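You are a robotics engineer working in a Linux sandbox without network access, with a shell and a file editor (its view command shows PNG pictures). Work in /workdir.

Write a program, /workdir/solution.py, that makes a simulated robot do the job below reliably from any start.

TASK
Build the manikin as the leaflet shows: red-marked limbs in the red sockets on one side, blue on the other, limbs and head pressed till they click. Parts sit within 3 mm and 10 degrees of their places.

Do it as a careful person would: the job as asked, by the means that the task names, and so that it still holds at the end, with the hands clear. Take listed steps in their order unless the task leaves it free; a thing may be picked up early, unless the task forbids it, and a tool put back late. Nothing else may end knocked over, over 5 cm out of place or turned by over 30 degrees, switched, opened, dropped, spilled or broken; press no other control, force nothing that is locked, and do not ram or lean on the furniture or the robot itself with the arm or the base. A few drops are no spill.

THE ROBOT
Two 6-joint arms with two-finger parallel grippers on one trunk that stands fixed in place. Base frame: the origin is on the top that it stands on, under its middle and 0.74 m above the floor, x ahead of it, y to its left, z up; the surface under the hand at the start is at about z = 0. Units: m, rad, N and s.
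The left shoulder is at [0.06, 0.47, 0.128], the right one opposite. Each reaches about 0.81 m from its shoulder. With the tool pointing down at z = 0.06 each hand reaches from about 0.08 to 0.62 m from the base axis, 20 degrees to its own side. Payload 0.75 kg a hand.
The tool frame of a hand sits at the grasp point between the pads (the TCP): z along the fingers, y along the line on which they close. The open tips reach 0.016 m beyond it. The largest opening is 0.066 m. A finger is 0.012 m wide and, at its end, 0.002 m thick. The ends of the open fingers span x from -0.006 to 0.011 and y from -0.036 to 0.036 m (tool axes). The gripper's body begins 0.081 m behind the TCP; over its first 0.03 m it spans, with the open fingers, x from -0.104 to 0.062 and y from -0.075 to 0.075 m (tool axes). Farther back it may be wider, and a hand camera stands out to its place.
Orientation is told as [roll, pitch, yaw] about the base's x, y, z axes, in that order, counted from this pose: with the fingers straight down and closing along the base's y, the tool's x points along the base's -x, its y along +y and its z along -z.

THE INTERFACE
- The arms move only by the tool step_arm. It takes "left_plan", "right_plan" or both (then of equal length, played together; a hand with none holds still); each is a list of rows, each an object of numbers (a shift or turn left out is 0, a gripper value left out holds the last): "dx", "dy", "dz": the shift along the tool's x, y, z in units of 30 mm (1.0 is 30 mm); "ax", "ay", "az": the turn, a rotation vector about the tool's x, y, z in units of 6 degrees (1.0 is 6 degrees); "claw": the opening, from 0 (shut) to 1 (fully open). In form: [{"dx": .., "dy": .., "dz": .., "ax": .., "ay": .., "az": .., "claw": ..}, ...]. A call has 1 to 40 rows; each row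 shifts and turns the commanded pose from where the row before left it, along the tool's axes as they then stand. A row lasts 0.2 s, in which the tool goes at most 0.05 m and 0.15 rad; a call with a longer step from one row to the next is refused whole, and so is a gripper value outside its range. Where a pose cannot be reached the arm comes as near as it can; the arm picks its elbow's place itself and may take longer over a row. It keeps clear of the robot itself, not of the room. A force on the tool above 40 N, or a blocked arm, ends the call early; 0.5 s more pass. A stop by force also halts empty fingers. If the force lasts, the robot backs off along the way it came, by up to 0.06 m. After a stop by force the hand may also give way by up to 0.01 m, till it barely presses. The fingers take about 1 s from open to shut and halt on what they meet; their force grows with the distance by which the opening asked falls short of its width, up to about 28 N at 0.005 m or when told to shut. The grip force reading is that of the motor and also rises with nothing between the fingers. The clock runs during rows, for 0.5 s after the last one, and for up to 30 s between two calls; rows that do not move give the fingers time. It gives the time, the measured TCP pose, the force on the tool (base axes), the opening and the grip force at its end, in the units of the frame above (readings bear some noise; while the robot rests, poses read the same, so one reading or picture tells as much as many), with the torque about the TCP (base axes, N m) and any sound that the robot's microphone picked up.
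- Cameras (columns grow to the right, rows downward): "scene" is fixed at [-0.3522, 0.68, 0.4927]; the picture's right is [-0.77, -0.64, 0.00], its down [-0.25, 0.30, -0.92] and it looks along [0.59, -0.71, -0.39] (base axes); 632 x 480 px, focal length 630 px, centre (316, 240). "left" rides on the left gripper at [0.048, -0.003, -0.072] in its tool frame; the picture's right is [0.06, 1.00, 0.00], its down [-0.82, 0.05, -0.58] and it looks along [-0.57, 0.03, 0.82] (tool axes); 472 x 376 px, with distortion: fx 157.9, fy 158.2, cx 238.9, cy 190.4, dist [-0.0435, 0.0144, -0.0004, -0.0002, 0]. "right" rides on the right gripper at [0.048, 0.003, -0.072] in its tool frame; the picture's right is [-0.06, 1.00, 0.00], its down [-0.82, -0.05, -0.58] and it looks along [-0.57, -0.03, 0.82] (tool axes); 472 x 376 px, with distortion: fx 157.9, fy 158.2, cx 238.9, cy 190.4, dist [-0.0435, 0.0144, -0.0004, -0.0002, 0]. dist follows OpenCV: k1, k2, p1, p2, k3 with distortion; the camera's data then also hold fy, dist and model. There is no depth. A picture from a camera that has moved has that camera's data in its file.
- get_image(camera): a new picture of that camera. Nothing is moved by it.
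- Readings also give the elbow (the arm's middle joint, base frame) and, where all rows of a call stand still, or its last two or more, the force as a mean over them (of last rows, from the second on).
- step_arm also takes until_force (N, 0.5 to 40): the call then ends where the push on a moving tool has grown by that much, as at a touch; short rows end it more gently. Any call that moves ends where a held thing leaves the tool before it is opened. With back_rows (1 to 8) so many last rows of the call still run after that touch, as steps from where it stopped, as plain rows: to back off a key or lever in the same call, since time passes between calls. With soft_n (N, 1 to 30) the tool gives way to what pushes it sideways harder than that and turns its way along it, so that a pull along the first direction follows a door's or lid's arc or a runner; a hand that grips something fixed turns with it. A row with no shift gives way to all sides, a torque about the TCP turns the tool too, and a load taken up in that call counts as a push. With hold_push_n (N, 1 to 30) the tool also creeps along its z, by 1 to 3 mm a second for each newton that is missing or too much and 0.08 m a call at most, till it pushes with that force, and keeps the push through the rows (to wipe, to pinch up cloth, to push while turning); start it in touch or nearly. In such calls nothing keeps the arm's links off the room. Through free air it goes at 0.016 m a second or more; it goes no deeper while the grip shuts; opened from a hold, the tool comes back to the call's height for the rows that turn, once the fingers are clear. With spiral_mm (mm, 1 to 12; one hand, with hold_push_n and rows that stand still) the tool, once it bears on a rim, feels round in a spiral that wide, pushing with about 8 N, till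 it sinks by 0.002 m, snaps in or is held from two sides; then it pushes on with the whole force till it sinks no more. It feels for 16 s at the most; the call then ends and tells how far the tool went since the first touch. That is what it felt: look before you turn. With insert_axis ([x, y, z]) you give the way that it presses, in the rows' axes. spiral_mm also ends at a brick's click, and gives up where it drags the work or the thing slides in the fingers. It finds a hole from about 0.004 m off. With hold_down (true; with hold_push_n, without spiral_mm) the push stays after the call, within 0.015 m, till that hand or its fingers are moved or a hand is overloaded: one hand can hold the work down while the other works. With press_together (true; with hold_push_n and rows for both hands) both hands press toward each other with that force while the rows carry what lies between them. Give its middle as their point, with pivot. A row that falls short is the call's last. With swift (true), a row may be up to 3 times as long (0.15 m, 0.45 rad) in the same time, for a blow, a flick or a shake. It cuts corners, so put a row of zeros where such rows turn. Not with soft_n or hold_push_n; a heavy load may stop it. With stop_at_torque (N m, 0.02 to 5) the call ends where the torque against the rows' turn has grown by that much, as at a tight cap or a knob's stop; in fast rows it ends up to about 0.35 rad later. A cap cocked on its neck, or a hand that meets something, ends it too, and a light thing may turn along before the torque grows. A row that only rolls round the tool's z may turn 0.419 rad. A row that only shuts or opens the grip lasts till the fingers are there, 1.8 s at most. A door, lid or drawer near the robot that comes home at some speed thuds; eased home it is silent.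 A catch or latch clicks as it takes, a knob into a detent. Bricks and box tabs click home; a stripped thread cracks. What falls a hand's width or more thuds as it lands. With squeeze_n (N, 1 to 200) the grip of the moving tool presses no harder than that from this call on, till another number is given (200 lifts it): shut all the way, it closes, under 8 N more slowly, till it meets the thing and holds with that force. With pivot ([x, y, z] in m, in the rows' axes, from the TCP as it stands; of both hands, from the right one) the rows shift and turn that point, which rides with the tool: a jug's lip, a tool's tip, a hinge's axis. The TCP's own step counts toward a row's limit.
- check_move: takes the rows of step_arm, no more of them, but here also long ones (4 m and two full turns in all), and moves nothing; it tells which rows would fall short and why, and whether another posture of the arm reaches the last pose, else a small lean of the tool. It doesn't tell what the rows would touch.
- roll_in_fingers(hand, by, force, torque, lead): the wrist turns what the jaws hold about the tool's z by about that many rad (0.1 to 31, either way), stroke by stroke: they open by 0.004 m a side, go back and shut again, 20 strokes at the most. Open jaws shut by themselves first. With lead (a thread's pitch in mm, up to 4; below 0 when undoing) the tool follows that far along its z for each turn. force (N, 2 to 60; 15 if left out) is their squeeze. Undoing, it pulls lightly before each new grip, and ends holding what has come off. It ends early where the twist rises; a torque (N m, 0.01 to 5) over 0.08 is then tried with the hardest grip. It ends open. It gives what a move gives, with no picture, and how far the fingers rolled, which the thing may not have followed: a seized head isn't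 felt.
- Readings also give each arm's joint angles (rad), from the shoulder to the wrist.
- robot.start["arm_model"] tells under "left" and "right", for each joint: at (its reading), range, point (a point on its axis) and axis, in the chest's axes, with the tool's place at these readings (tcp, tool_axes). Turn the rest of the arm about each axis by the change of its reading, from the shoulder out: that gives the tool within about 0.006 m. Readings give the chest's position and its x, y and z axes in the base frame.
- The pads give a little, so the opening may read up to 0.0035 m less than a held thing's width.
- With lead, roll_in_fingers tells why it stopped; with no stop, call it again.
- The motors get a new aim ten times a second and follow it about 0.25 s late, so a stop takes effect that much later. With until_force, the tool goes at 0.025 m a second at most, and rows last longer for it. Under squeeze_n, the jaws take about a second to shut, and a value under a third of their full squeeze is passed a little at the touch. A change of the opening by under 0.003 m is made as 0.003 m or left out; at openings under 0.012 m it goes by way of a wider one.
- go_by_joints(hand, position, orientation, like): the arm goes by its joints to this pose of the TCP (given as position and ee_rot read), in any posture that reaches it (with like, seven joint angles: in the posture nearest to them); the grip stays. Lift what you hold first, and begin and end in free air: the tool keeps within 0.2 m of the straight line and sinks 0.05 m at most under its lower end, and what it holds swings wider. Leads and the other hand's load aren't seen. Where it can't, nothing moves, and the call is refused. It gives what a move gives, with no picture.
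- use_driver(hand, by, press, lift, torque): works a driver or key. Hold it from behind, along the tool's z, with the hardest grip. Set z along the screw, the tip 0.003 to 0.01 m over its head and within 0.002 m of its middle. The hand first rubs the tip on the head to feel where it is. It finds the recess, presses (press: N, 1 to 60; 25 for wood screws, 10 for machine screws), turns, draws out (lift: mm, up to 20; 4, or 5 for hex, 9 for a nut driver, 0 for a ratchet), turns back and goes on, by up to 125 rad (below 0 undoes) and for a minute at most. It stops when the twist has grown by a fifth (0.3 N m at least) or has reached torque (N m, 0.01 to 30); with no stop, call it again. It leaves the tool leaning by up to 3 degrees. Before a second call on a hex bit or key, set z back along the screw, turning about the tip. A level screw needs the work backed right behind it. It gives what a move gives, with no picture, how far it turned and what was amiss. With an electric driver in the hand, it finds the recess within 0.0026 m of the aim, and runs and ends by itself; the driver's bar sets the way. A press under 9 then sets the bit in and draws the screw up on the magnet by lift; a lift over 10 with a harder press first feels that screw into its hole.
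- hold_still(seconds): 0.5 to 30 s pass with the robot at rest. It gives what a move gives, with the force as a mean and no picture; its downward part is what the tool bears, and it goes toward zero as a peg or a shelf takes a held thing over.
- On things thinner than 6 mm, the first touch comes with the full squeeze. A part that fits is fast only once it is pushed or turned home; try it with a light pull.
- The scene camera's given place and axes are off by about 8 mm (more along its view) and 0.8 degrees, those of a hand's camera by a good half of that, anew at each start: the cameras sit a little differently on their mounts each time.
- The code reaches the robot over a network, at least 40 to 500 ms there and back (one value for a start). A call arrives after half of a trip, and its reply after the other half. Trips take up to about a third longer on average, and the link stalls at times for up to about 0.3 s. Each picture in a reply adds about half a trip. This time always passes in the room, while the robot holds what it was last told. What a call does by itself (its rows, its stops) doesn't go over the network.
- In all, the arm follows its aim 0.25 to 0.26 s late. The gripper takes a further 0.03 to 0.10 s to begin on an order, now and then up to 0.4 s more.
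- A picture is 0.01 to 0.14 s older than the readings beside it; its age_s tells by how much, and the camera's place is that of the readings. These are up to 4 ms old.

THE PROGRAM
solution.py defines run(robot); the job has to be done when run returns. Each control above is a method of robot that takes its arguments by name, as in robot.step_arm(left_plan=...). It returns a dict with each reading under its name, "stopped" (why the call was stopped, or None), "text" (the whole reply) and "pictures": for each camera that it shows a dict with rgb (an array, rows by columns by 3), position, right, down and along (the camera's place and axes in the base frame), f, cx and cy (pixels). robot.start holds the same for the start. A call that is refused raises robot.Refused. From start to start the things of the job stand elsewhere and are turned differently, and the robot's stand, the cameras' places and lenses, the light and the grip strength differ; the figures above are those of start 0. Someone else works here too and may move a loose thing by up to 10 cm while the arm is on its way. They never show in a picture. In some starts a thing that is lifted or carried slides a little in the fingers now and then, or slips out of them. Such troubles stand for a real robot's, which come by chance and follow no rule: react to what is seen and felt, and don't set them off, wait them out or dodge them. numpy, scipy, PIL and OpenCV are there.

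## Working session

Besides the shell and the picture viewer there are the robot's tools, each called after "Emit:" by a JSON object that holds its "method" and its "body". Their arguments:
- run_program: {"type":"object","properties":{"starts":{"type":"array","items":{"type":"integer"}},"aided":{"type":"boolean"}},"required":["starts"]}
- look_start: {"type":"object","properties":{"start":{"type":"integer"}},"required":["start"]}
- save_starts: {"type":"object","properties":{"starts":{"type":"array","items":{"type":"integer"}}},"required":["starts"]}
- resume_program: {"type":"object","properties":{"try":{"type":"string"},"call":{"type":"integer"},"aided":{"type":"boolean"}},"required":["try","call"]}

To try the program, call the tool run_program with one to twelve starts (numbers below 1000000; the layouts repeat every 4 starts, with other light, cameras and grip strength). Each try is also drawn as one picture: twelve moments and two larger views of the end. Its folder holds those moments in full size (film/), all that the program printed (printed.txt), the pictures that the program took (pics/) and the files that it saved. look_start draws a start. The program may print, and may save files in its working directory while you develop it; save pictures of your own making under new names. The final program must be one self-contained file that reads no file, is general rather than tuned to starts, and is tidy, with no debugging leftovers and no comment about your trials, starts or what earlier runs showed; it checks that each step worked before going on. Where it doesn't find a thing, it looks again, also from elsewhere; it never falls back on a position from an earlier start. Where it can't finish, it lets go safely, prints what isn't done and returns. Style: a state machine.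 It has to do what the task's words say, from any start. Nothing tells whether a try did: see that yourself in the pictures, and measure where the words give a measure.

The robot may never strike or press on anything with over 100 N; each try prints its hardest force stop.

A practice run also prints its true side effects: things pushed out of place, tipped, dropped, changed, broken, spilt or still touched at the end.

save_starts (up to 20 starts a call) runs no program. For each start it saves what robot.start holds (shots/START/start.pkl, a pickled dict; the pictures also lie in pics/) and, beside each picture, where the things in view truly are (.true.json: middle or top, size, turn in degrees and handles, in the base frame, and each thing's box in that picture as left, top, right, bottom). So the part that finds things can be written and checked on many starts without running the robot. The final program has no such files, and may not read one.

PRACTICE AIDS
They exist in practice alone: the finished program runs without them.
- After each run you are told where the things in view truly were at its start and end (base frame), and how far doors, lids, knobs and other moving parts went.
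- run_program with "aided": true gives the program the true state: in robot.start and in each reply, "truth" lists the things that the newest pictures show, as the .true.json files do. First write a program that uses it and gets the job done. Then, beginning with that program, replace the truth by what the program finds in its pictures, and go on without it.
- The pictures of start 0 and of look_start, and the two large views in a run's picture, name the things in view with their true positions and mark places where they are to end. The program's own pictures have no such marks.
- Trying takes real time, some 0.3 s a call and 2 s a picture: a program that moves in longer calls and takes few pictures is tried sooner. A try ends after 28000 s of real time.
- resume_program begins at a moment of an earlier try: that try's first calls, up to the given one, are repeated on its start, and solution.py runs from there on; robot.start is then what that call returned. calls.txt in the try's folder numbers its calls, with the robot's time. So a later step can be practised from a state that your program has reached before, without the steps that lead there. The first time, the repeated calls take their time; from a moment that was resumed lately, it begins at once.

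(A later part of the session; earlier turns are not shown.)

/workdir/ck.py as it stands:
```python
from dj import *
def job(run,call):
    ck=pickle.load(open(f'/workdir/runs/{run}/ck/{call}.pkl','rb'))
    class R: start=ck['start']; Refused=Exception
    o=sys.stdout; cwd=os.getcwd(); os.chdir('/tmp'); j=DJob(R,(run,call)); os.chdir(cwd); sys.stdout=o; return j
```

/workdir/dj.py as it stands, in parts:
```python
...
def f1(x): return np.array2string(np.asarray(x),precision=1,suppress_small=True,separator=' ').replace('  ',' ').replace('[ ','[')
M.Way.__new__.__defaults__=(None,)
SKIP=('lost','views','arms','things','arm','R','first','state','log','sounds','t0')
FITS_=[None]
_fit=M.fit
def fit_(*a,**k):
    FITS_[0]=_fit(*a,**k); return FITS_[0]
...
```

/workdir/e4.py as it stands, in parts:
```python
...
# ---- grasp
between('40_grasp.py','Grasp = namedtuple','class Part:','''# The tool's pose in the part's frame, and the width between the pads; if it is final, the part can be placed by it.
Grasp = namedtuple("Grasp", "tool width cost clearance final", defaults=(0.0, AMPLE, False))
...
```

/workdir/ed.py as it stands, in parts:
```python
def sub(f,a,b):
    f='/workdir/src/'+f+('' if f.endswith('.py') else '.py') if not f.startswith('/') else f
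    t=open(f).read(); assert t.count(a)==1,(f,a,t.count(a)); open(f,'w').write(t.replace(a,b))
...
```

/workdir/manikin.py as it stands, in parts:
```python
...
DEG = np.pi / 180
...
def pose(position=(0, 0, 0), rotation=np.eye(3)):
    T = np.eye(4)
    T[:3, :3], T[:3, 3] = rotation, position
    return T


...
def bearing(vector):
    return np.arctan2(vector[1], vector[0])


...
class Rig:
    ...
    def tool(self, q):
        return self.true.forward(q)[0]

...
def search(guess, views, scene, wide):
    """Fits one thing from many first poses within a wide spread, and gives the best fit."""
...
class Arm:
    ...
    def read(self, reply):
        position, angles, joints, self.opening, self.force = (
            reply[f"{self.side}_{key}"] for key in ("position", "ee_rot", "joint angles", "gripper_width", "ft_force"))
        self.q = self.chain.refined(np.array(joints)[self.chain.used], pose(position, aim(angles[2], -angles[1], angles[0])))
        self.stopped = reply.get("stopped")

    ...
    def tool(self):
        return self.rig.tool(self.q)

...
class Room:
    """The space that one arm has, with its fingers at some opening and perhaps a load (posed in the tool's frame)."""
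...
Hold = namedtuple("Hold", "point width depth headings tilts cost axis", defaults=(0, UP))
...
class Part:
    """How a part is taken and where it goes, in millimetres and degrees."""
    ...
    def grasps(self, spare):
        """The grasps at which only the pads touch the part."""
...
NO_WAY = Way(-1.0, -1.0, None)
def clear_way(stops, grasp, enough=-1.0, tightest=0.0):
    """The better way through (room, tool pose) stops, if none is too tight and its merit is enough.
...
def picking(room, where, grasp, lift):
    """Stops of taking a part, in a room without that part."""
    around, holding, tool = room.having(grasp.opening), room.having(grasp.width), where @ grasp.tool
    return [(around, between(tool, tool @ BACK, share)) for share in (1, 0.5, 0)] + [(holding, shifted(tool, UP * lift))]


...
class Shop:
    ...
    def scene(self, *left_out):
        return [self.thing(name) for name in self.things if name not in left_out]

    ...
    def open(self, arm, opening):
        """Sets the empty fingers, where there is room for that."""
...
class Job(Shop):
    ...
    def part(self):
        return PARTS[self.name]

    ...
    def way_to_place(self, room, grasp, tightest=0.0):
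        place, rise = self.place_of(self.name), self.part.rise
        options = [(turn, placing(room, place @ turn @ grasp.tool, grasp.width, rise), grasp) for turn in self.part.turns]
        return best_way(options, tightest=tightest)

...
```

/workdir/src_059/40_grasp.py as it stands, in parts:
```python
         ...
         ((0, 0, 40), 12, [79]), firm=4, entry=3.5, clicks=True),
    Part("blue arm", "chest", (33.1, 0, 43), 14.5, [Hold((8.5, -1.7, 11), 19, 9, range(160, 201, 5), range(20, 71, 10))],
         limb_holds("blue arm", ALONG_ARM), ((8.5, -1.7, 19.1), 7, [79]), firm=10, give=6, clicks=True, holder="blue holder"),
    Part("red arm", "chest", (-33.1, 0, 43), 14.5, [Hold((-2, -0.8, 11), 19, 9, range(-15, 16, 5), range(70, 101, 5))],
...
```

```bash
cd /workdir && ls runs | tail -30 | tr '\n' ' '; echo; awk '/^#7[3-9][0-9] /{p=1} /^#8[0-9][0-9] /{if(p&&c++>1)exit} p' runs/059_start322/out.txt | cut -c1-190 | tail -60
```

```text
052_start202 052_start203 052_start204 052_start208 052_start212 058_start100 059_start100 059_start321 059_start322 059_start370 059_start374 059_start379 059_start381 059_start93 060_start101 060_start102 060_start103 060_start104 060_start105 060_start106 060_start107 060_start108 061_start109 061_start110 061_start111 061_start112 061_start113 061_start114 061_start115 061_start116 
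#736 press blue arm t1182 real1322 w18.3 off [0.1 -1.4 8.5 0.4 1.1 0.1]
    lean #737 4 [-0.3 -0.2 7.9 0.9 -0.3 -0.2] F [4.3 9.5 14. ] w18.3
    lean #738 0 [-0.5 -0.8 0.4 -0.1 0.  0.1] F [-0.9 -2.2 -8.1] w18.3
   fit blue arm 739,740 0.27/127 [0.1 2.5 1.4 4.4 0.8 -0.1] vs truth [-3.  4.  0.6] yaw -2 tilt 6.5/8
   fit chest 739,740 0.18/105 [-0.1 -0.3 -0.1 0.  0.  0.9] vs truth [1.  1.7 -0.5] yaw -1 tilt 0.3/0
   fit stand 739,740 0.30/221 [0.2 -0.4 -0.1 -0.  0.  0. ] vs truth [0.2 1.3 -0.3] yaw 0 tilt 0.0/0
#740 withdraw blue arm t1184 real1331 w18.3 
    move #741 r [-0.8 -2.  3.9 0.3 -0.2 -0.1] F [-4.9 -10.2 -8.3] w18.3 
   fit blue arm 742,743 0.28/138 [-0.7 0.7 0.7 3.8 1.2 1. ] vs truth [-3.7 5.4 1.1] yaw -0 tilt 10.7/11
   fit chest 742,743 0.20/113 [-0.  0.3 -0. -0.1 -0.  0.1] vs truth [-0.1 1. -0.5] yaw 0 tilt 0.3/0
   fit stand 742,743 0.32/203 [0.2 0.4 0. -0.  0.  0. ] vs truth [-0.6 1.7 -0.2] yaw 0 tilt 0.0/0
#743 align blue arm t1188 real1338 w18.3 
    move #744 r [0.1 -2.4 3.6 0.2 -0.1 0.2] F [-5.8 -14. -10.5] w18.3 
   fit blue arm 745,748,751 0.23/206 [2.6 -3.5 -1.1 -1. -3.3 -3.8] vs truth [-1.  1.2 -0.5] yaw -4 tilt 3.4/2
   fit chest 745,748,751 0.24/211 [-0.  0.3 0.4 -0. -0.2 0.7] vs truth [-0.2 1.3 -0.1] yaw 1 tilt 0.2/0
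   fit stand 745,748,751 0.29/269 [0.2 -0.1 0.2 -0.  0.  0.2] vs truth [-0.4 1.6 -0. ] yaw 1 tilt 0.0/0
#751 insert blue arm t1203 real1355 w18.3 off [5.  2.3 25.2 3.4 -0.7 -4.2]
    settle 1 [-0.4 -0. -0.2 -0.2 -0.1 -0.3]
    settle 3 [0.1 -0.1 -0.1 0. -0.1 0. ]
   fit blue arm 756,757 0.22/137 [0.5 -0.3 -0. -0.2 -0.  0.5] vs truth [-0.4 0.7 -0.3] yaw -3 tilt 0.1/2
   fit chest 756,757 0.27/104 [0.1 0.1 -0. -0.1 0.  0.6] vs truth [-0.1 1.4 -0.1] yaw 1 tilt 0.2/0
   fit stand 756,757 0.32/181 [-0.1 -0.2 0.  0.  0.  0. ] vs truth [-0.4 1.4 -0. ] yaw 1 tilt 0.0/0
    settle 3 [-0.7 0.2 -0.6 -0.2 -0.  0.1]
    move #761 r [-0.6 0.3 1.5 0.1 -0.1 0.1] F [6.3 15.4 8.4] w18.3 
    move #762 r [-1.3 -0.7 4.7 0.7 -0.4 -0.1] F [5.5 13.3 10.6] w18.3 
    move #763 r [-2.2 -1.2 8.1 0.7 -0.5 -0.1] F [4.6 10.9 11.5] w18.3 
#763 withdraw blue arm t1218 real1377 w18.3 
    move #764 r [-1. -2.8 6.9 0.7 -0.4 -0.4] F [-4.8 -12.6 -8.4] w18.3 
   fit blue arm 765,766 0.24/139 [-0.1 0.2 0.5 3.6 1.5 1.4] vs truth [-0.6 0.1 -0.7] yaw -2 tilt 5.2/7
   fit chest 765,766 0.25/111 [0.1 0.  0.1 -0.1 -0. -0.5] vs truth [-0.  1.5 0.1] yaw 2 tilt 0.0/0
   fit stand 765,766 0.32/195 [0.3 -0.1 0.1 0.  0.  0. ] vs truth [-0.1 1.3 0. ] yaw 1 tilt 0.0/0
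#766 carry blue arm t1220 real1384 w18.3 
#766 regrasp blue arm t1220 real1384 w18.3 
#767 offer blue arm t1226 real1388 w18.3 
    settle 1 [0.4 -0.6 2.9 0.5 -0.2 0.2]
#774 reach blue arm t1247 real1418 w65.5 left spare [46.2  7. -33.6] h-48 t100 m10.0 q[1.4 0.  1.2 0.1 1.4 -0.3]
    move #782 l [-3.1 -0.1 -0.3 -0.1 0.4 -0.1] F [-0.5 6. -4.9] w25.5 
   fit blue arm 783 0.32/98 [-1.5 -0.9 -1.4 0.6 -3.2 3.1] vs truth [0.2 1.9 0.3] yaw 1 tilt 73.8/72
    move #784 l [3.6 0.7 0.4 -0.  0.  0.1] F [2.2 -0.8 4.1] w25.5 
   fit blue arm 783,785 0.32/219 [-0.  0.2 0.4 -0.2 -0.  0.1] vs truth [0.3 1.9 0.4] yaw 1 tilt 73.6/72
    settle 4 [0.6 -0.8 3.3 -0.7 -0.2 0. ]
#789 take_over blue arm t1264 real1435 w25.5 
      #790 t1265 l {'squeeze_n': 200} F [1.5, 0.4, -4.5] w 0.0
    move #792 l [-0.1 -0.1 0.3 -0.2 -0.  0.1] F [0. -0.3 -3.9] w26.0 
TROUBLE #792 take_over blue arm the left hand has missed the blue arm
  truth {'name': 'hanging manikin arm', 'centre': [0.108, 0.0, 0.294], 'size': [0.067, 0.032, 0.109], 'yaw': -29.0, 'tilt': 70, 'foot_top_z': [0.251, 0.338]}
Trouble: the left hand has missed the blue arm
#795 survey blue arm t1269 real1441 w26.0 
   found leaflet vs truth [1.  1.4 -2.6] yaw -0 tilt 0.0/0
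   found stand vs truth [-0.5 0.8 0.3] yaw -0 tilt 0.0/0
   found red holder vs truth [-1.1 2.  0.7] yaw -0 tilt 0.0/0
   found blue holder vs truth [-0.  0.3 -0.1] yaw 0 tilt 0.0/0
#832 seek blue arm t1345 real1518 w65.9 
#832 carry blue arm t1345 real1518 w65.9 
```

```bash
cd /workdir && awk '/^#8[5-9][0-9] /{p=1} /^#9[3-9][0-9] /{exit} p' runs/059_start374/out.txt | cut -c1-190 | tail -70
```

```text
#854 press blue arm t1468 real1640 w18.3 off [0.5 -1.1 12.5 0.5 1.2 0.1]
    lean #855 4 [-0.4 -2.1 6.7 0.7 -0.2 0. ] F [1.2 5.2 10.8] w18.3
    lean #856 0 [-0. -0.1 0.1 0.1 -0. -0. ] F [1.5 5.8 0.8] w18.3
   fit blue arm 857,858 0.35/133 [0.4 1.7 2.1 10.8 -1.2 -0.6] vs truth [2.2 -0.2 -1.7] yaw -4 tilt 13.4/15
   fit chest 857,858 0.19/93 [-0.2 0. -0.1 -0.1 -0.1 -0.5] vs truth [0.2 0.9 -0.4] yaw 0 tilt 0.6/0
   fit stand 857,858 0.36/231 [0.3 0.2 -0.1 0.  0.  0. ] vs truth [0.4 0.9 -0.9] yaw -0 tilt 0.0/0
#858 withdraw blue arm t1471 real1648 w18.3 
    move #859 r [-0.2 -1.3 1.5 0.4 -0.1 -0.1] F [-4. -7.4 -6.6] w18.3 
   fit blue arm 860,861 0.32/136 [-0.2 0.1 -0.3 0.5 0.4 0.6] vs truth [1.8 0.3 -2.8] yaw -4 tilt 14.3/16
   fit chest 860,861 0.18/101 [0.2 -0.2 -0.1 0. -0.  0.2] vs truth [0.4 0.7 -0.4] yaw 1 tilt 0.6/0
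   fit stand 860,861 0.36/227 [-0.3 0.  0.1 0.  0.  0. ] vs truth [0.1 0.9 -0.8] yaw -0 tilt 0.0/0
#861 carry blue arm t1474 real1653 w18.3 
#861 regrasp blue arm t1474 real1653 w18.3 
#863 offer blue arm t1490 real1666 w18.3 
    settle 1 [-0.3 0.2 1.4 0.4 -0.1 -0.1]
#870 reach blue arm t1507 real1686 w65.5 left spare [47.3 -14.4 -36.8] h70 t76 m10.0 q[1.5 -0.3 1.6 -0.  1.6 2.5]
    move #878 l [-1. -0.5 0.7 -0.4 -0.3 -0.2] F [1.5 -4.6 4.9] w25.5 
   fit blue arm 879 0.30/137 [-2.8 1.5 7.9 -3.4 -5.  1.2] vs truth [-1.2 1.8 3.1] yaw 1 tilt 66.9/67
    move #880 l [0. 0.3 0.8 0.2 0.1 0. ] F [1.7 -7.2 5. ] w25.5 
   fit blue arm 879,881 0.31/326 [-1.1 1.  2.1 -1.6 -1.7 0.2] vs truth [-2.  2.3 4.4] yaw 2 tilt 66.8/67
    settle 1 [0.2 -0.3 -0.1 0.2 0.2 -0.1]
#882 take_over blue arm t1525 real1703 w25.5 
      #883 t1526 l {'squeeze_n': 200} F [0.6, -6.8, 2.7] w 0.0125
    move #885 r [1.6 1.9 -5.6 -0.8 -0.1 0.1] F [-1.2 11.8 3.3] w24.4 
   fit blue arm 886,887 0.28/275 [2. -4. -5.6 4.9 1.5 -0.9] vs truth [-0.3 0.4 1.4] yaw 0 tilt 69.5/69
#887 carry blue arm t1530 real1709 w12.5 
#887 regrasp blue arm t1530 real1709 w12.5 
#889 offer blue arm t1542 real1718 w12.5 
    settle 0 [0.7 0. -1.2 -0.2 0. -0. ]
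#896 reach blue arm t1560 real1736 w24.4 right final h160 t20 m3.4 q[1.4 0.3 1.4 0.1 0.9 0.9]
    move #904 r [-2.8 0.2 -0.9 -0.3 -0.1 0.4] F [-0.2 1.6 3.1] w37.4 
   fit blue arm 905 0.36/85 [-0.8 -8.9 6.6 1.1 -5.3 -7.7] vs truth [1.6 -2.9 5.2] yaw -7 tilt 30.1/31
    move #906 r [3. -1.6 -0.  0.2 -0. -0.2] F [1.6 0.9 3.9] w37.4 
   fit blue arm 905,907 0.33/198 [-0.9 1.3 -1.9 -0.1 0.5 1.1] vs truth [0.2 -2.2 3.5] yaw -6 tilt 30.2/31
    settle 3 [0.1 0.4 -0.6 -0. -0.2 -0.1]
#910 take_over blue arm t1583 real1757 w37.4 
      #911 t1584 r {'squeeze_n': 200} F [-1.0, -1.3, 0.0] w 0.0
    move #913 r [4.2 -1. -5.4 -0.7 0.1 -0.6] F [1.5 12.6 0.7] w37.1 
TROUBLE #913 take_over blue arm the right hand has missed the blue arm
  truth {'name': 'hanging manikin arm', 'centre': [0.108, 0.117, 0.121], 'size': [0.067, 0.032, 0.109], 'yaw': -132.0, 'tilt': 29, 'foot_top_z': [0.063, 0.179]}
Trouble: the right hand has missed the blue arm
#916 survey blue arm t1589 real1764 w37.1 
   found leaflet vs truth [0.4 2.6 -3.4] yaw -0 tilt 0.0/0
   found stand vs truth [-0.  1. -0.7] yaw -0 tilt 0.0/0
   found red holder vs truth [-1.4 2.4 -0.2] yaw -0 tilt 0.0/0
   found blue holder vs truth [-0.7 0.7 0.1] yaw 0 tilt 0.0/0
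```

```bash
cd /workdir && sed -n 75,138p src/17_models.py
```

```text
                    (loft([(43, 20.8, 20.7), (50, 21, 19.6), (55, 18.1, 16.7), (58, 9.1, 9.8)]), "wood"),
                    (disc(-33.1, 0, 43, 8.8, 11), "red"), (disc(33.1, 0, 43, 8.8, 11), "blue"), (patch(0, 0, 58, 2.5, 2.5), "hole"),
                    (patch(-33.1, 0, 43, 3.3, 4.4), "hole"), (patch(33.1, 0, 43, 3.3, 4.4), "hole")),
    "neck": solids((loft([(0, 8.3), (2.7, 9.9), (12.3, 10.1), (15, 8.8)]), "wood"), (disc(0, 0, 15, 3.3), "hole")),
    "head": solids((loft([(0, 9.6), (4, 12.5), (9, 14.4), (15, 15.7), (22, 16.2), (28, 15.3), (33, 13.4), (37.3, 9.5), (40, 2.6)]),
                    "wood")),
    "red arm": arm_shape(*JOINTS["red arm"], "red"),
    "blue arm": arm_shape(*JOINTS["blue arm"], "blue"),
}

# The hand in its tool frame; a finger as it stands when shut, on the side of +y.
FINGER = solids((cuboid((-0.5, 10), (0.5, 2.5), [16]) + cuboid((-20, 21), (5.5, 22), [-41]), "robot"),
                (cuboid((-20, 21), (5.5, 22), [-41]) + cuboid((-27, 32), (7, 25), (-52, -62))
                 + cuboid((-20, 23), (7, 25), [-81]), "robot"))
PALM = solids((cuboid((-22, 26), (-75, 75), (-105, -80)), "robot"),
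              (cuboid((-38, 31), (-28, 28), (-165, -90)), "robot"),
              (cuboid((-106, -38), (-22, 22), (-140, -84)), "robot"))
HAND_CAMERA = solids((cuboid((26, 62), (-12, 12), (-92, -68)), "robot"))
TRUNK = solids((loft([(0, 48), (55, 48), (110, 38)]), "robot"),
               (barrel((0, 0, 80), (-260, 0, 700), [(0, 24), (1, 24)]), "robot"))


class Thing:
    """Solids that move as one, and where they are believed to be."""

    def __init__(self, name, shape, where=pose(), spacing=0.004):
        self.name, self.solids, self.pose, self.spacing = name, shape, where, spacing

    @property
    def corners(self):
        return np.vstack([solid.vertices for solid in self.solids])

    @property
    def middle(self):
        return (self.corners.min(0) + self.corners.max(0)) / 2

    @property
    def radius(self):
        return norm(self.corners - self.middle).max()

    def at(self, where):
        return Thing(self.name, self.solids, where, self.spacing)

    def distance(self, points):
        local = apply(inv(self.pose), points)
        return np.min([solid.distance(local) for solid in self.solids], 0)

    def skin(self):
        """Points all over it, in its own frame."""
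        return np.vstack([solid.surface(self.spacing) for solid in self.solids])


def joined(thing, others):
    """The thing with the others as parts of it."""
    parts = [Solid(apply(inv(thing.pose) @ other.pose, solid.vertices), solid.material) for other in others for solid in other.solids]
    return Thing(thing.name, thing.solids + parts, thing.pose)


def finger_poses(opening):
    return [pose((0, sign * opening / 2, 0), np.diag([1, sign, 1])) for sign in (1, -1)]


def hand_things(tool, opening):
    return [Thing("finger", FINGER, tool @ T, 0.008) for T in finger_poses(opening)] + [Thing("palm", PALM, tool, 0.012)]
```

```bash
cd /workdir && cat > bt.py <<'E'
from ck import *
import re,glob
for f in sorted(glob.glob('runs/059*/out.txt')):
    run=f.split('/')[1]; txt=open(f).read()
    for name in ('blue arm','red arm'):
        m=re.search(r'#(\d+) reach %s.*'%name,txt); j=job(run,int(m.group(1))); print(run[4:],int(run.split('start')[1])%4,name,m.group(0).split(' w')[1][5:40])
        for arm in j.arms:
            room=Room(arm.rig,j.scene(name)); row={}
            for g in j.part.grasps(False):
                t=round(np.arccos(min(1,-g.tool[2,2]))/DEG)
                w=j.way_to_place(room,g)[1]; p=clear_way(picking(room,j.things[name].pose,g,0.035),g._replace(cost=w.clearance-w.merit,clearance=w.clearance)) if w.postures is not None else NO_WAY
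                row[t]=np.maximum(row.get(t,(-1,-1)),(w.merit,p.merit))
            if max(v[0] for v in row.values())>-1: print('   ',arm.side,*['t%d %.0f/%.0f'%(t,*np.maximum(v*1000,-99)) for t,v in row.items()])
E
export OMP_NUM_THREADS=1; timeout 570 python bt.py
```

```text
start100 0 blue arm ight final h175 t30 m3.7 q[0.7 -0.4
    right t20 0/0 t30 4/4 t40 3/3 t50 3/2 t60 2/2 t70 3/2
start100 0 red arm left final h5 t70 m1.6 q[-0.4 -0.3 
    left t100 3/-99 t70 2/2 t75 3/-99 t80 3/-99 t85 3/-99 t90 3/-99 t95 3/-99
start321 1 blue arm ight final h-165 t70 m2.4 q[0.4 -0.
    right t20 -99/-99 t30 2/2 t40 3/2 t50 3/1 t60 3/2 t70 3/2
start321 1 red arm left spare [-28.2  4.  32.1] h-163 
    left t100 3/-99 t70 2/-99 t75 3/-99 t80 3/-99 t85 3/-99 t90 3/-99 t95 3/-99
start322 2 blue arm ight final h175 t20 m4.2 q[0.7 -0.7
    right t20 4/4 t30 4/4 t40 3/3 t50 3/3 t60 2/2 t70 3/-0
start322 2 red arm left final h-5 t80 m3.4 q[-0.2 0.2 
    left t100 3/1 t70 3/2 t75 3/3 t80 4/3 t85 3/3 t90 3/3 t95 3/2
start370 2 blue arm ight final h175 t20 m4.2 q[0.8 -0.7
    right t20 4/4 t30 4/4 t40 3/3 t50 3/3 t60 2/2 t70 3/1
start370 2 red arm left final h5 t80 m3.4 q[-0.3 0.1 2
    left t100 3/1 t70 3/3 t75 3/3 t80 4/3 t85 3/3 t90 3/3 t95 3/2
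start374 2 blue arm ight final h175 t20 m4.2 q[0.7 -0.7
    right t20 4/4 t30 4/4 t40 3/3 t50 3/2 t60 2/2 t70 3/1
start374 2 red arm left final h0 t80 m3.3 q[-0.2 0.1 2
    left t100 3/1 t70 3/2 t75 3/3 t80 3/3 t85 3/3 t90 3/2 t95 3/2
start379 3 blue arm ight final h175 t20 m3.9 q[0.8 -0.5
    right t20 4/4 t30 4/3 t40 3/3 t50 3/2 t60 2/2 t70 3/2
start379 3 red arm left final h-10 t70 m1.7 q[0. -0.5 
    left t100 3/-99 t70 3/2 t75 3/1 t80 4/-99 t85 4/-99 t90 3/-99 t95 3/-99
start381 1 blue arm ight final h-165 t70 m2.2 q[0.4 -0.
    right t20 -99/-99 t30 1/1 t40 3/2 t50 3/1 t60 3/1 t70 3/2
start381 1 red arm left spare [-28.2  4.  32.1] h-163 
    left t100 3/-99 t70 2/-99 t75 2/-99 t80 3/-99 t85 3/-99 t90 3/-99 t95 3/-99
start93 1 blue arm ight final h-165 t70 m2.3 q[0.4 -0.
    right t20 -99/-99 t30 1/1 t40 3/2 t50 3/1 t60 3/1 t70 3/2
start93 1 red arm left spare [-20.9  4.  28.9] h-37 t
    left t100 3/-99 t70 2/-99 t75 3/-99 t80 3/-99 t85 3/-99 t90 3/-99 t95 3/-99
```

```bash
cd /workdir && cat > bs.py <<'E'
import re,glob,collections
for name in('blue arm','red arm'):
  R=collections.defaultdict(list)
  for f in sorted(glob.glob('runs/*/out.txt')):
    run=f.split('/')[1]
    if int(run[:3])<28: continue
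    L=[l for l in open(f) if l.startswith('#') and name in l]; cur=None
    for l in L:
        st=l.split()[1]
        if st=='reach':
            m=re.search(r'final h(\S+) t(\d+)',l); cur=None
            if m: cur=[0,'']; R[int(m.group(2))].append(cur)
        elif cur is not None:
            if st=='insert': cur[0]+=1
            if st=='regrasp': cur[1]+='R'; cur=None
            elif st=='push': cur[1]+='p'
  print(name)
  for t in sorted(R): print(' ',t,*['%d%s'%tuple(c) for c in R[t]])
E
python bs.py; cat st.py | head -30; sed -n 1,60p runs/061_start114/printed.txt
```

```text
blue arm
  20 3p 2 1p 3 1p 1p 2 2p 2 3R 3R 0R 0R 0 1 2R 1p 3R 4R 3p 6R 0R 1p 1
  30 1 3 1p 1p 2p 1p 1
  40 4 2 1p 1 1 7
  50 1p
  70 1p 1 1p 2p 1 0 5p 1p 1 1 2p
red arm
  70 1 1 0 1p 1 1p 0 0 0 0 1p 0 2 6
  80 1 1 2 4 4 1p 1 1p 1p 3 1p 2 1p 1 2 0 0 0 0 0 0 1
  85 0
  90 2 1p 9 2
  95 1p 3 4 1 1p 1
  100 4 1p 4p
import re,glob,sys,numpy as np
from collections import defaultdict
SY=[-89,-72,-97,-93]
R=defaultdict(list)
for f in sorted(glob.glob('runs/*/out.txt')):
    run,s=re.findall(r'(\d+)_start(\d+)',f)[0]
    if int(run)<int(sys.argv[1]): continue
    B=re.split(r'\n(?=#\d+ )',open(f).read()); n=defaultdict(int)
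    for i,b in enumerate(B):
        m=re.match(r'#(\d+) insert (.*?) t\d',b)
        if not m: continue
        name=m[2]; nxt=[x.split()[1] for x in B[i+1:i+3]]
        if len(nxt)<2 or nxt[0] not in('press','withdraw'): continue
        n[name]+=1; hit=nxt==['press','release']
        def last(k):
            L=re.findall(r'fit %s .*vs truth \[(.*?)\] yaw (\S+) tilt (\S+)/(\d+)'%k,b)
            return np.r_[np.array(L[-1][0].split(),float),np.array(L[-1][1:],float)] if L else None
        a,h=last(name),last('chest' if 'arm' in name else 'stand')
        if a is None or h is None: continue
        y=np.radians(SY[int(s)%4]); d=a[:3]-h[:3]; d=np.r_[np.cos(y)*d[0]+np.sin(y)*d[1],-np.sin(y)*d[0]+np.cos(y)*d[1],d[2]]
        R[name].append((n[name],hit,*d,a[3],h[3],a[4],a[5],nxt[0]=='press'))
for k,v in R.items():
    v=np.array(v,float); F=v[v[:,0]==1]
    print('%-9s first %d/%d later %d/%d  miss-after-press %d/%d'%(k,F[:,1].sum(),len(F),v[v[:,0]>1,1].sum(),(v[:,0]>1).sum(),v[v[:,1]==0,-1].sum(),(v[:,1]==0).sum()))
    if 'arm' in k or 'leg' in k:
      for lab,w in(('hit',v[v[:,1]==1]),('miss',v[v[:,1]==0])): print('     ',lab,'xyz,yaw,hostyaw,tilt,truetilt',np.round(np.median(w[:,2:9],0),1),'sd',np.round(w[:,2:9].std(0),1))
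Trouble: the right hand has missed the blue arm
Trouble: the right hand has missed the blue arm
Trouble: the right hand has missed the blue arm
Trouble: the blue arm does not stand as it seemed to
Trouble: the blue arm has slipped out of the fingers
Trouble: not found: blue arm
Trouble: not found: blue arm
Trouble: not found: blue arm
Trouble: not found: blue arm
Trouble: not found: blue arm
Trouble: not found: blue arm
Not done: the blue arm is not in its place
Not done: the red arm is not in its place
```

```bash
cd /workdir && cat > bt2.py <<'E'
from ck import *
import re,glob
for run in('059_start321','059_start381','059_start93'):
    txt=open(f'runs/{run}/out.txt').read(); name='red arm'
    m=re.search(r'#(\d+) reach %s.*'%name,txt); j=job(run,int(m.group(1))); T=j.things[name].pose
    print(run,f1(1000*T[:3,3]),bearing(T[:3,0])/DEG,'stand',f1(1000*j.things['stand'].pose[:3,3]),bearing(j.things['stand'].pose[:3,0])/DEG)
    P=Part(name,'chest',(-33.1,0,43),14.5,[Hold((-2,-.8,11),19,9,range(-180,180,10),range(0,131,10))],[],((0,0,0),7,[79]))
    G=P.grasps(False); print(len(G))
    for arm in j.arms:
        room=Room(arm.rig,j.scene(name)); out=[]; pl=[]; pk=[]
        for g in G:
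            t=round(np.arccos(min(1,-g.tool[2,2]))/DEG); h=round(bearing(-g.tool[:3,0]+g.tool[:3,2])/DEG)
            w=j.way_to_place(room,g)[1]; p=clear_way(picking(room,T,g,0.035),g)
            if w.merit>-.01: pl.append((h,t))
            if p.merit>-.01: pk.append((h,t))
            if min(w.merit,p.merit)>-.01: out.append('h%d t%d %.0f/%.0f'%(h,t,w.merit*1e3,p.merit*1e3))
        print(arm.side,out); 
        if run.endswith('321'): print(' place',pl); print(' pick',pk)
E
export OMP_NUM_THREADS=1; timeout 570 python bt2.py; grep -n "JOINTS" -A8 src/17_models.py | head -30
```

```text
059_start321 [299. 327.5 106.5] -68.1233416768461 stand [298.6 51.3  1.3] -71.9421993835067
113
left []
 place [(-10, 70), (-10, 80), (-10, 90), (-10, 100), (-10, 110), (-10, 120), (0, 70), (0, 80), (0, 90), (0, 100), (0, 110), (0, 120), (10, 90), (10, 100), (10, 110), (10, 120)]
 pick [(-180, 10), (-180, 20), (-180, 30), (-180, 40), (-180, 50), (-180, 60), (-170, 10), (-170, 20), (-170, 30), (-170, 40), (-170, 50), (-160, 10), (-160, 20), (-160, 30), (-160, 40), (-160, 50), (-30, 0), (150, 10), (150, 20), (150, 30), (150, 40), (150, 50), (160, 10), (160, 20), (160, 30), (160, 40), (160, 50), (170, 10), (170, 20), (170, 30), (170, 40), (170, 50), (170, 60)]
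right []
 place []
 pick []
059_start381 [301. 327.8 106.6] -68.39350157393963 stand [298.9 53.3  1.4] -71.84655371625561
113
left []
right []
059_start93 [301.2 329.2 107.4] -68.98490697103975 stand [298.4 52.8  2.1] -70.76884980414314
113
left []
right []
54:JOINTS = {"red leg": np.array([(0, 5.9, 14.6), (0.4, 2.9, 72.1), (0.7, 3.5, 127.9)]),
55-          "blue leg": np.array([(-0.1, 6.2, 15.3), (-4.3, -6.4, 74.5), (-15.7, 12.9, 128.4)]),
56-          "red arm": np.array([(-2, -0.8, 9.8), (-50.3, -0.3, 30.8), (-60.9, 0.1, 76.7), (-58.6, -0.4, 103.5)]),
57-          "blue arm": np.array([(8.5, -1.7, 9.6), (52.7, 1.1, -17), (48.9, -10.1, -63.5), (46.2, -17.3, -88.8)])}
58-SHAPES = {
59-    "stand": solids((loft([(0, 69.9), (16.5, 69.9), (19.5, 66.9)], sides=48), "base"),
60-                    (loft([(19.5, 3.2), (154, 3.2)], sides=12), "metal"),
61-                    (loft([(154, 5.7), (160, 5.7)], sides=18), "metal"),
62-                    (block([(160, 2.5, 2.5), (295, 2.5, 2.5), (297, 1.2, 1.2)]), "metal"),
--
68:    "red leg": leg_shape(*JOINTS["red leg"], "red"),
69:    "blue leg": leg_shape(*JOINTS["blue leg"], "blue"),
70-    "pelvis": solids((loft([(0, 28.1, 18), (4.5, 32.3, 20.2), (17.6, 31, 19.4), (32, 23.8, 14.8)]), "wood"),
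71-                     (patch(0, 0, 32, 2.5, 2.5), "hole")),
72-    "waist": solids((loft([(0, 12.8), (4.7, 16.6), (9, 17.3), (13.3, 16.6), (18, 12.8)]), "wood"),
73-                    (disc(0, 0, 18, 3.3), "hole")),
74-    "chest": solids((loft([(0, 24.5, 12.2), (16, 33.8, 17.2), (30.5, 40.1, 20.6), (43, 43.4, 21.5)]), "wood"),
75-                    (loft([(43, 20.8, 20.7), (50, 21, 19.6), (55, 18.1, 16.7), (58, 9.1, 9.8)]), "wood"),
76-                    (disc(-33.1, 0, 43, 8.8, 11), "red"), (disc(33.1, 0, 43, 8.8, 11), "blue"), (patch(0, 0, 58, 2.5, 2.5), "hole"),
77-                    (patch(-33.1, 0, 43, 3.3, 4.4), "hole"), (patch(33.1, 0, 43, 3.3, 4.4), "hole")),
--
81:    "red arm": arm_shape(*JOINTS["red arm"], "red"),
82:    "blue arm": arm_shape(*JOINTS["blue arm"], "blue"),
83-}
84-
85-# The hand in its tool frame; a finger as it stands when shut, on the side of +y.
86-FINGER = solids((cuboid((-0.5, 10), (0.5, 2.5), [16]) + cuboid((-20, 21), (5.5, 22), [-41]), "robot"),
87-                (cuboid((-20, 21), (5.5, 22), [-41]) + cuboid((-27, 32), (7, 25), (-52, -62))
88-                 + cuboid((-20, 23), (7, 25), [-81]), "robot"))
89-PALM = solids((cuboid((-22, 26), (-75, 75), (-105, -80)), "robot"),
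```

```bash
cd /workdir && cat ed.py && python - <<'E'
from ed import *
sub('40_grasp.py','''    Part("blue arm", "chest", (33.1, 0, 43), 14.5, [Hold((8.5, -1.7, 11), 19, 9, range(160, 201, 5), range(20, 71, 10))],
''','''    Part("blue arm", "chest", (33.1, 0, 43), 14.5, [BLUE_SHOULDER, BLUE_SHOULDER._replace(tilts=(20, 30), cost=3)],
''')
E
git status 2>/dev/null | head -1; diff -r src src_059 | head
```

```text
def sub(f,a,b):
    f='/workdir/src/'+f+('' if f.endswith('.py') else '.py') if not f.startswith('/') else f
    t=open(f).read(); assert t.count(a)==1,(f,a,t.count(a)); open(f,'w').write(t.replace(a,b))
def between(f,a,b,new):
    """replace from marker a up to (not including) marker b"""
    f='/workdir/src/'+f+('' if f.endswith('.py') else '.py') if not f.startswith('/') else f
    t=open(f).read(); i=t.index(a); j=t.index(b,i+1) if b else len(t); open(f,'w').write(t[:i]+new+t[j:])
diff -r src/40_grasp.py src_059/40_grasp.py
104c104
<     Part("blue arm", "chest", (33.1, 0, 43), 14.5, [BLUE_SHOULDER, BLUE_SHOULDER._replace(tilts=(20, 30), cost=3)],
---
>     Part("blue arm", "chest", (33.1, 0, 43), 14.5, [Hold((8.5, -1.7, 11), 19, 9, range(160, 201, 5), range(20, 71, 10))],
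```

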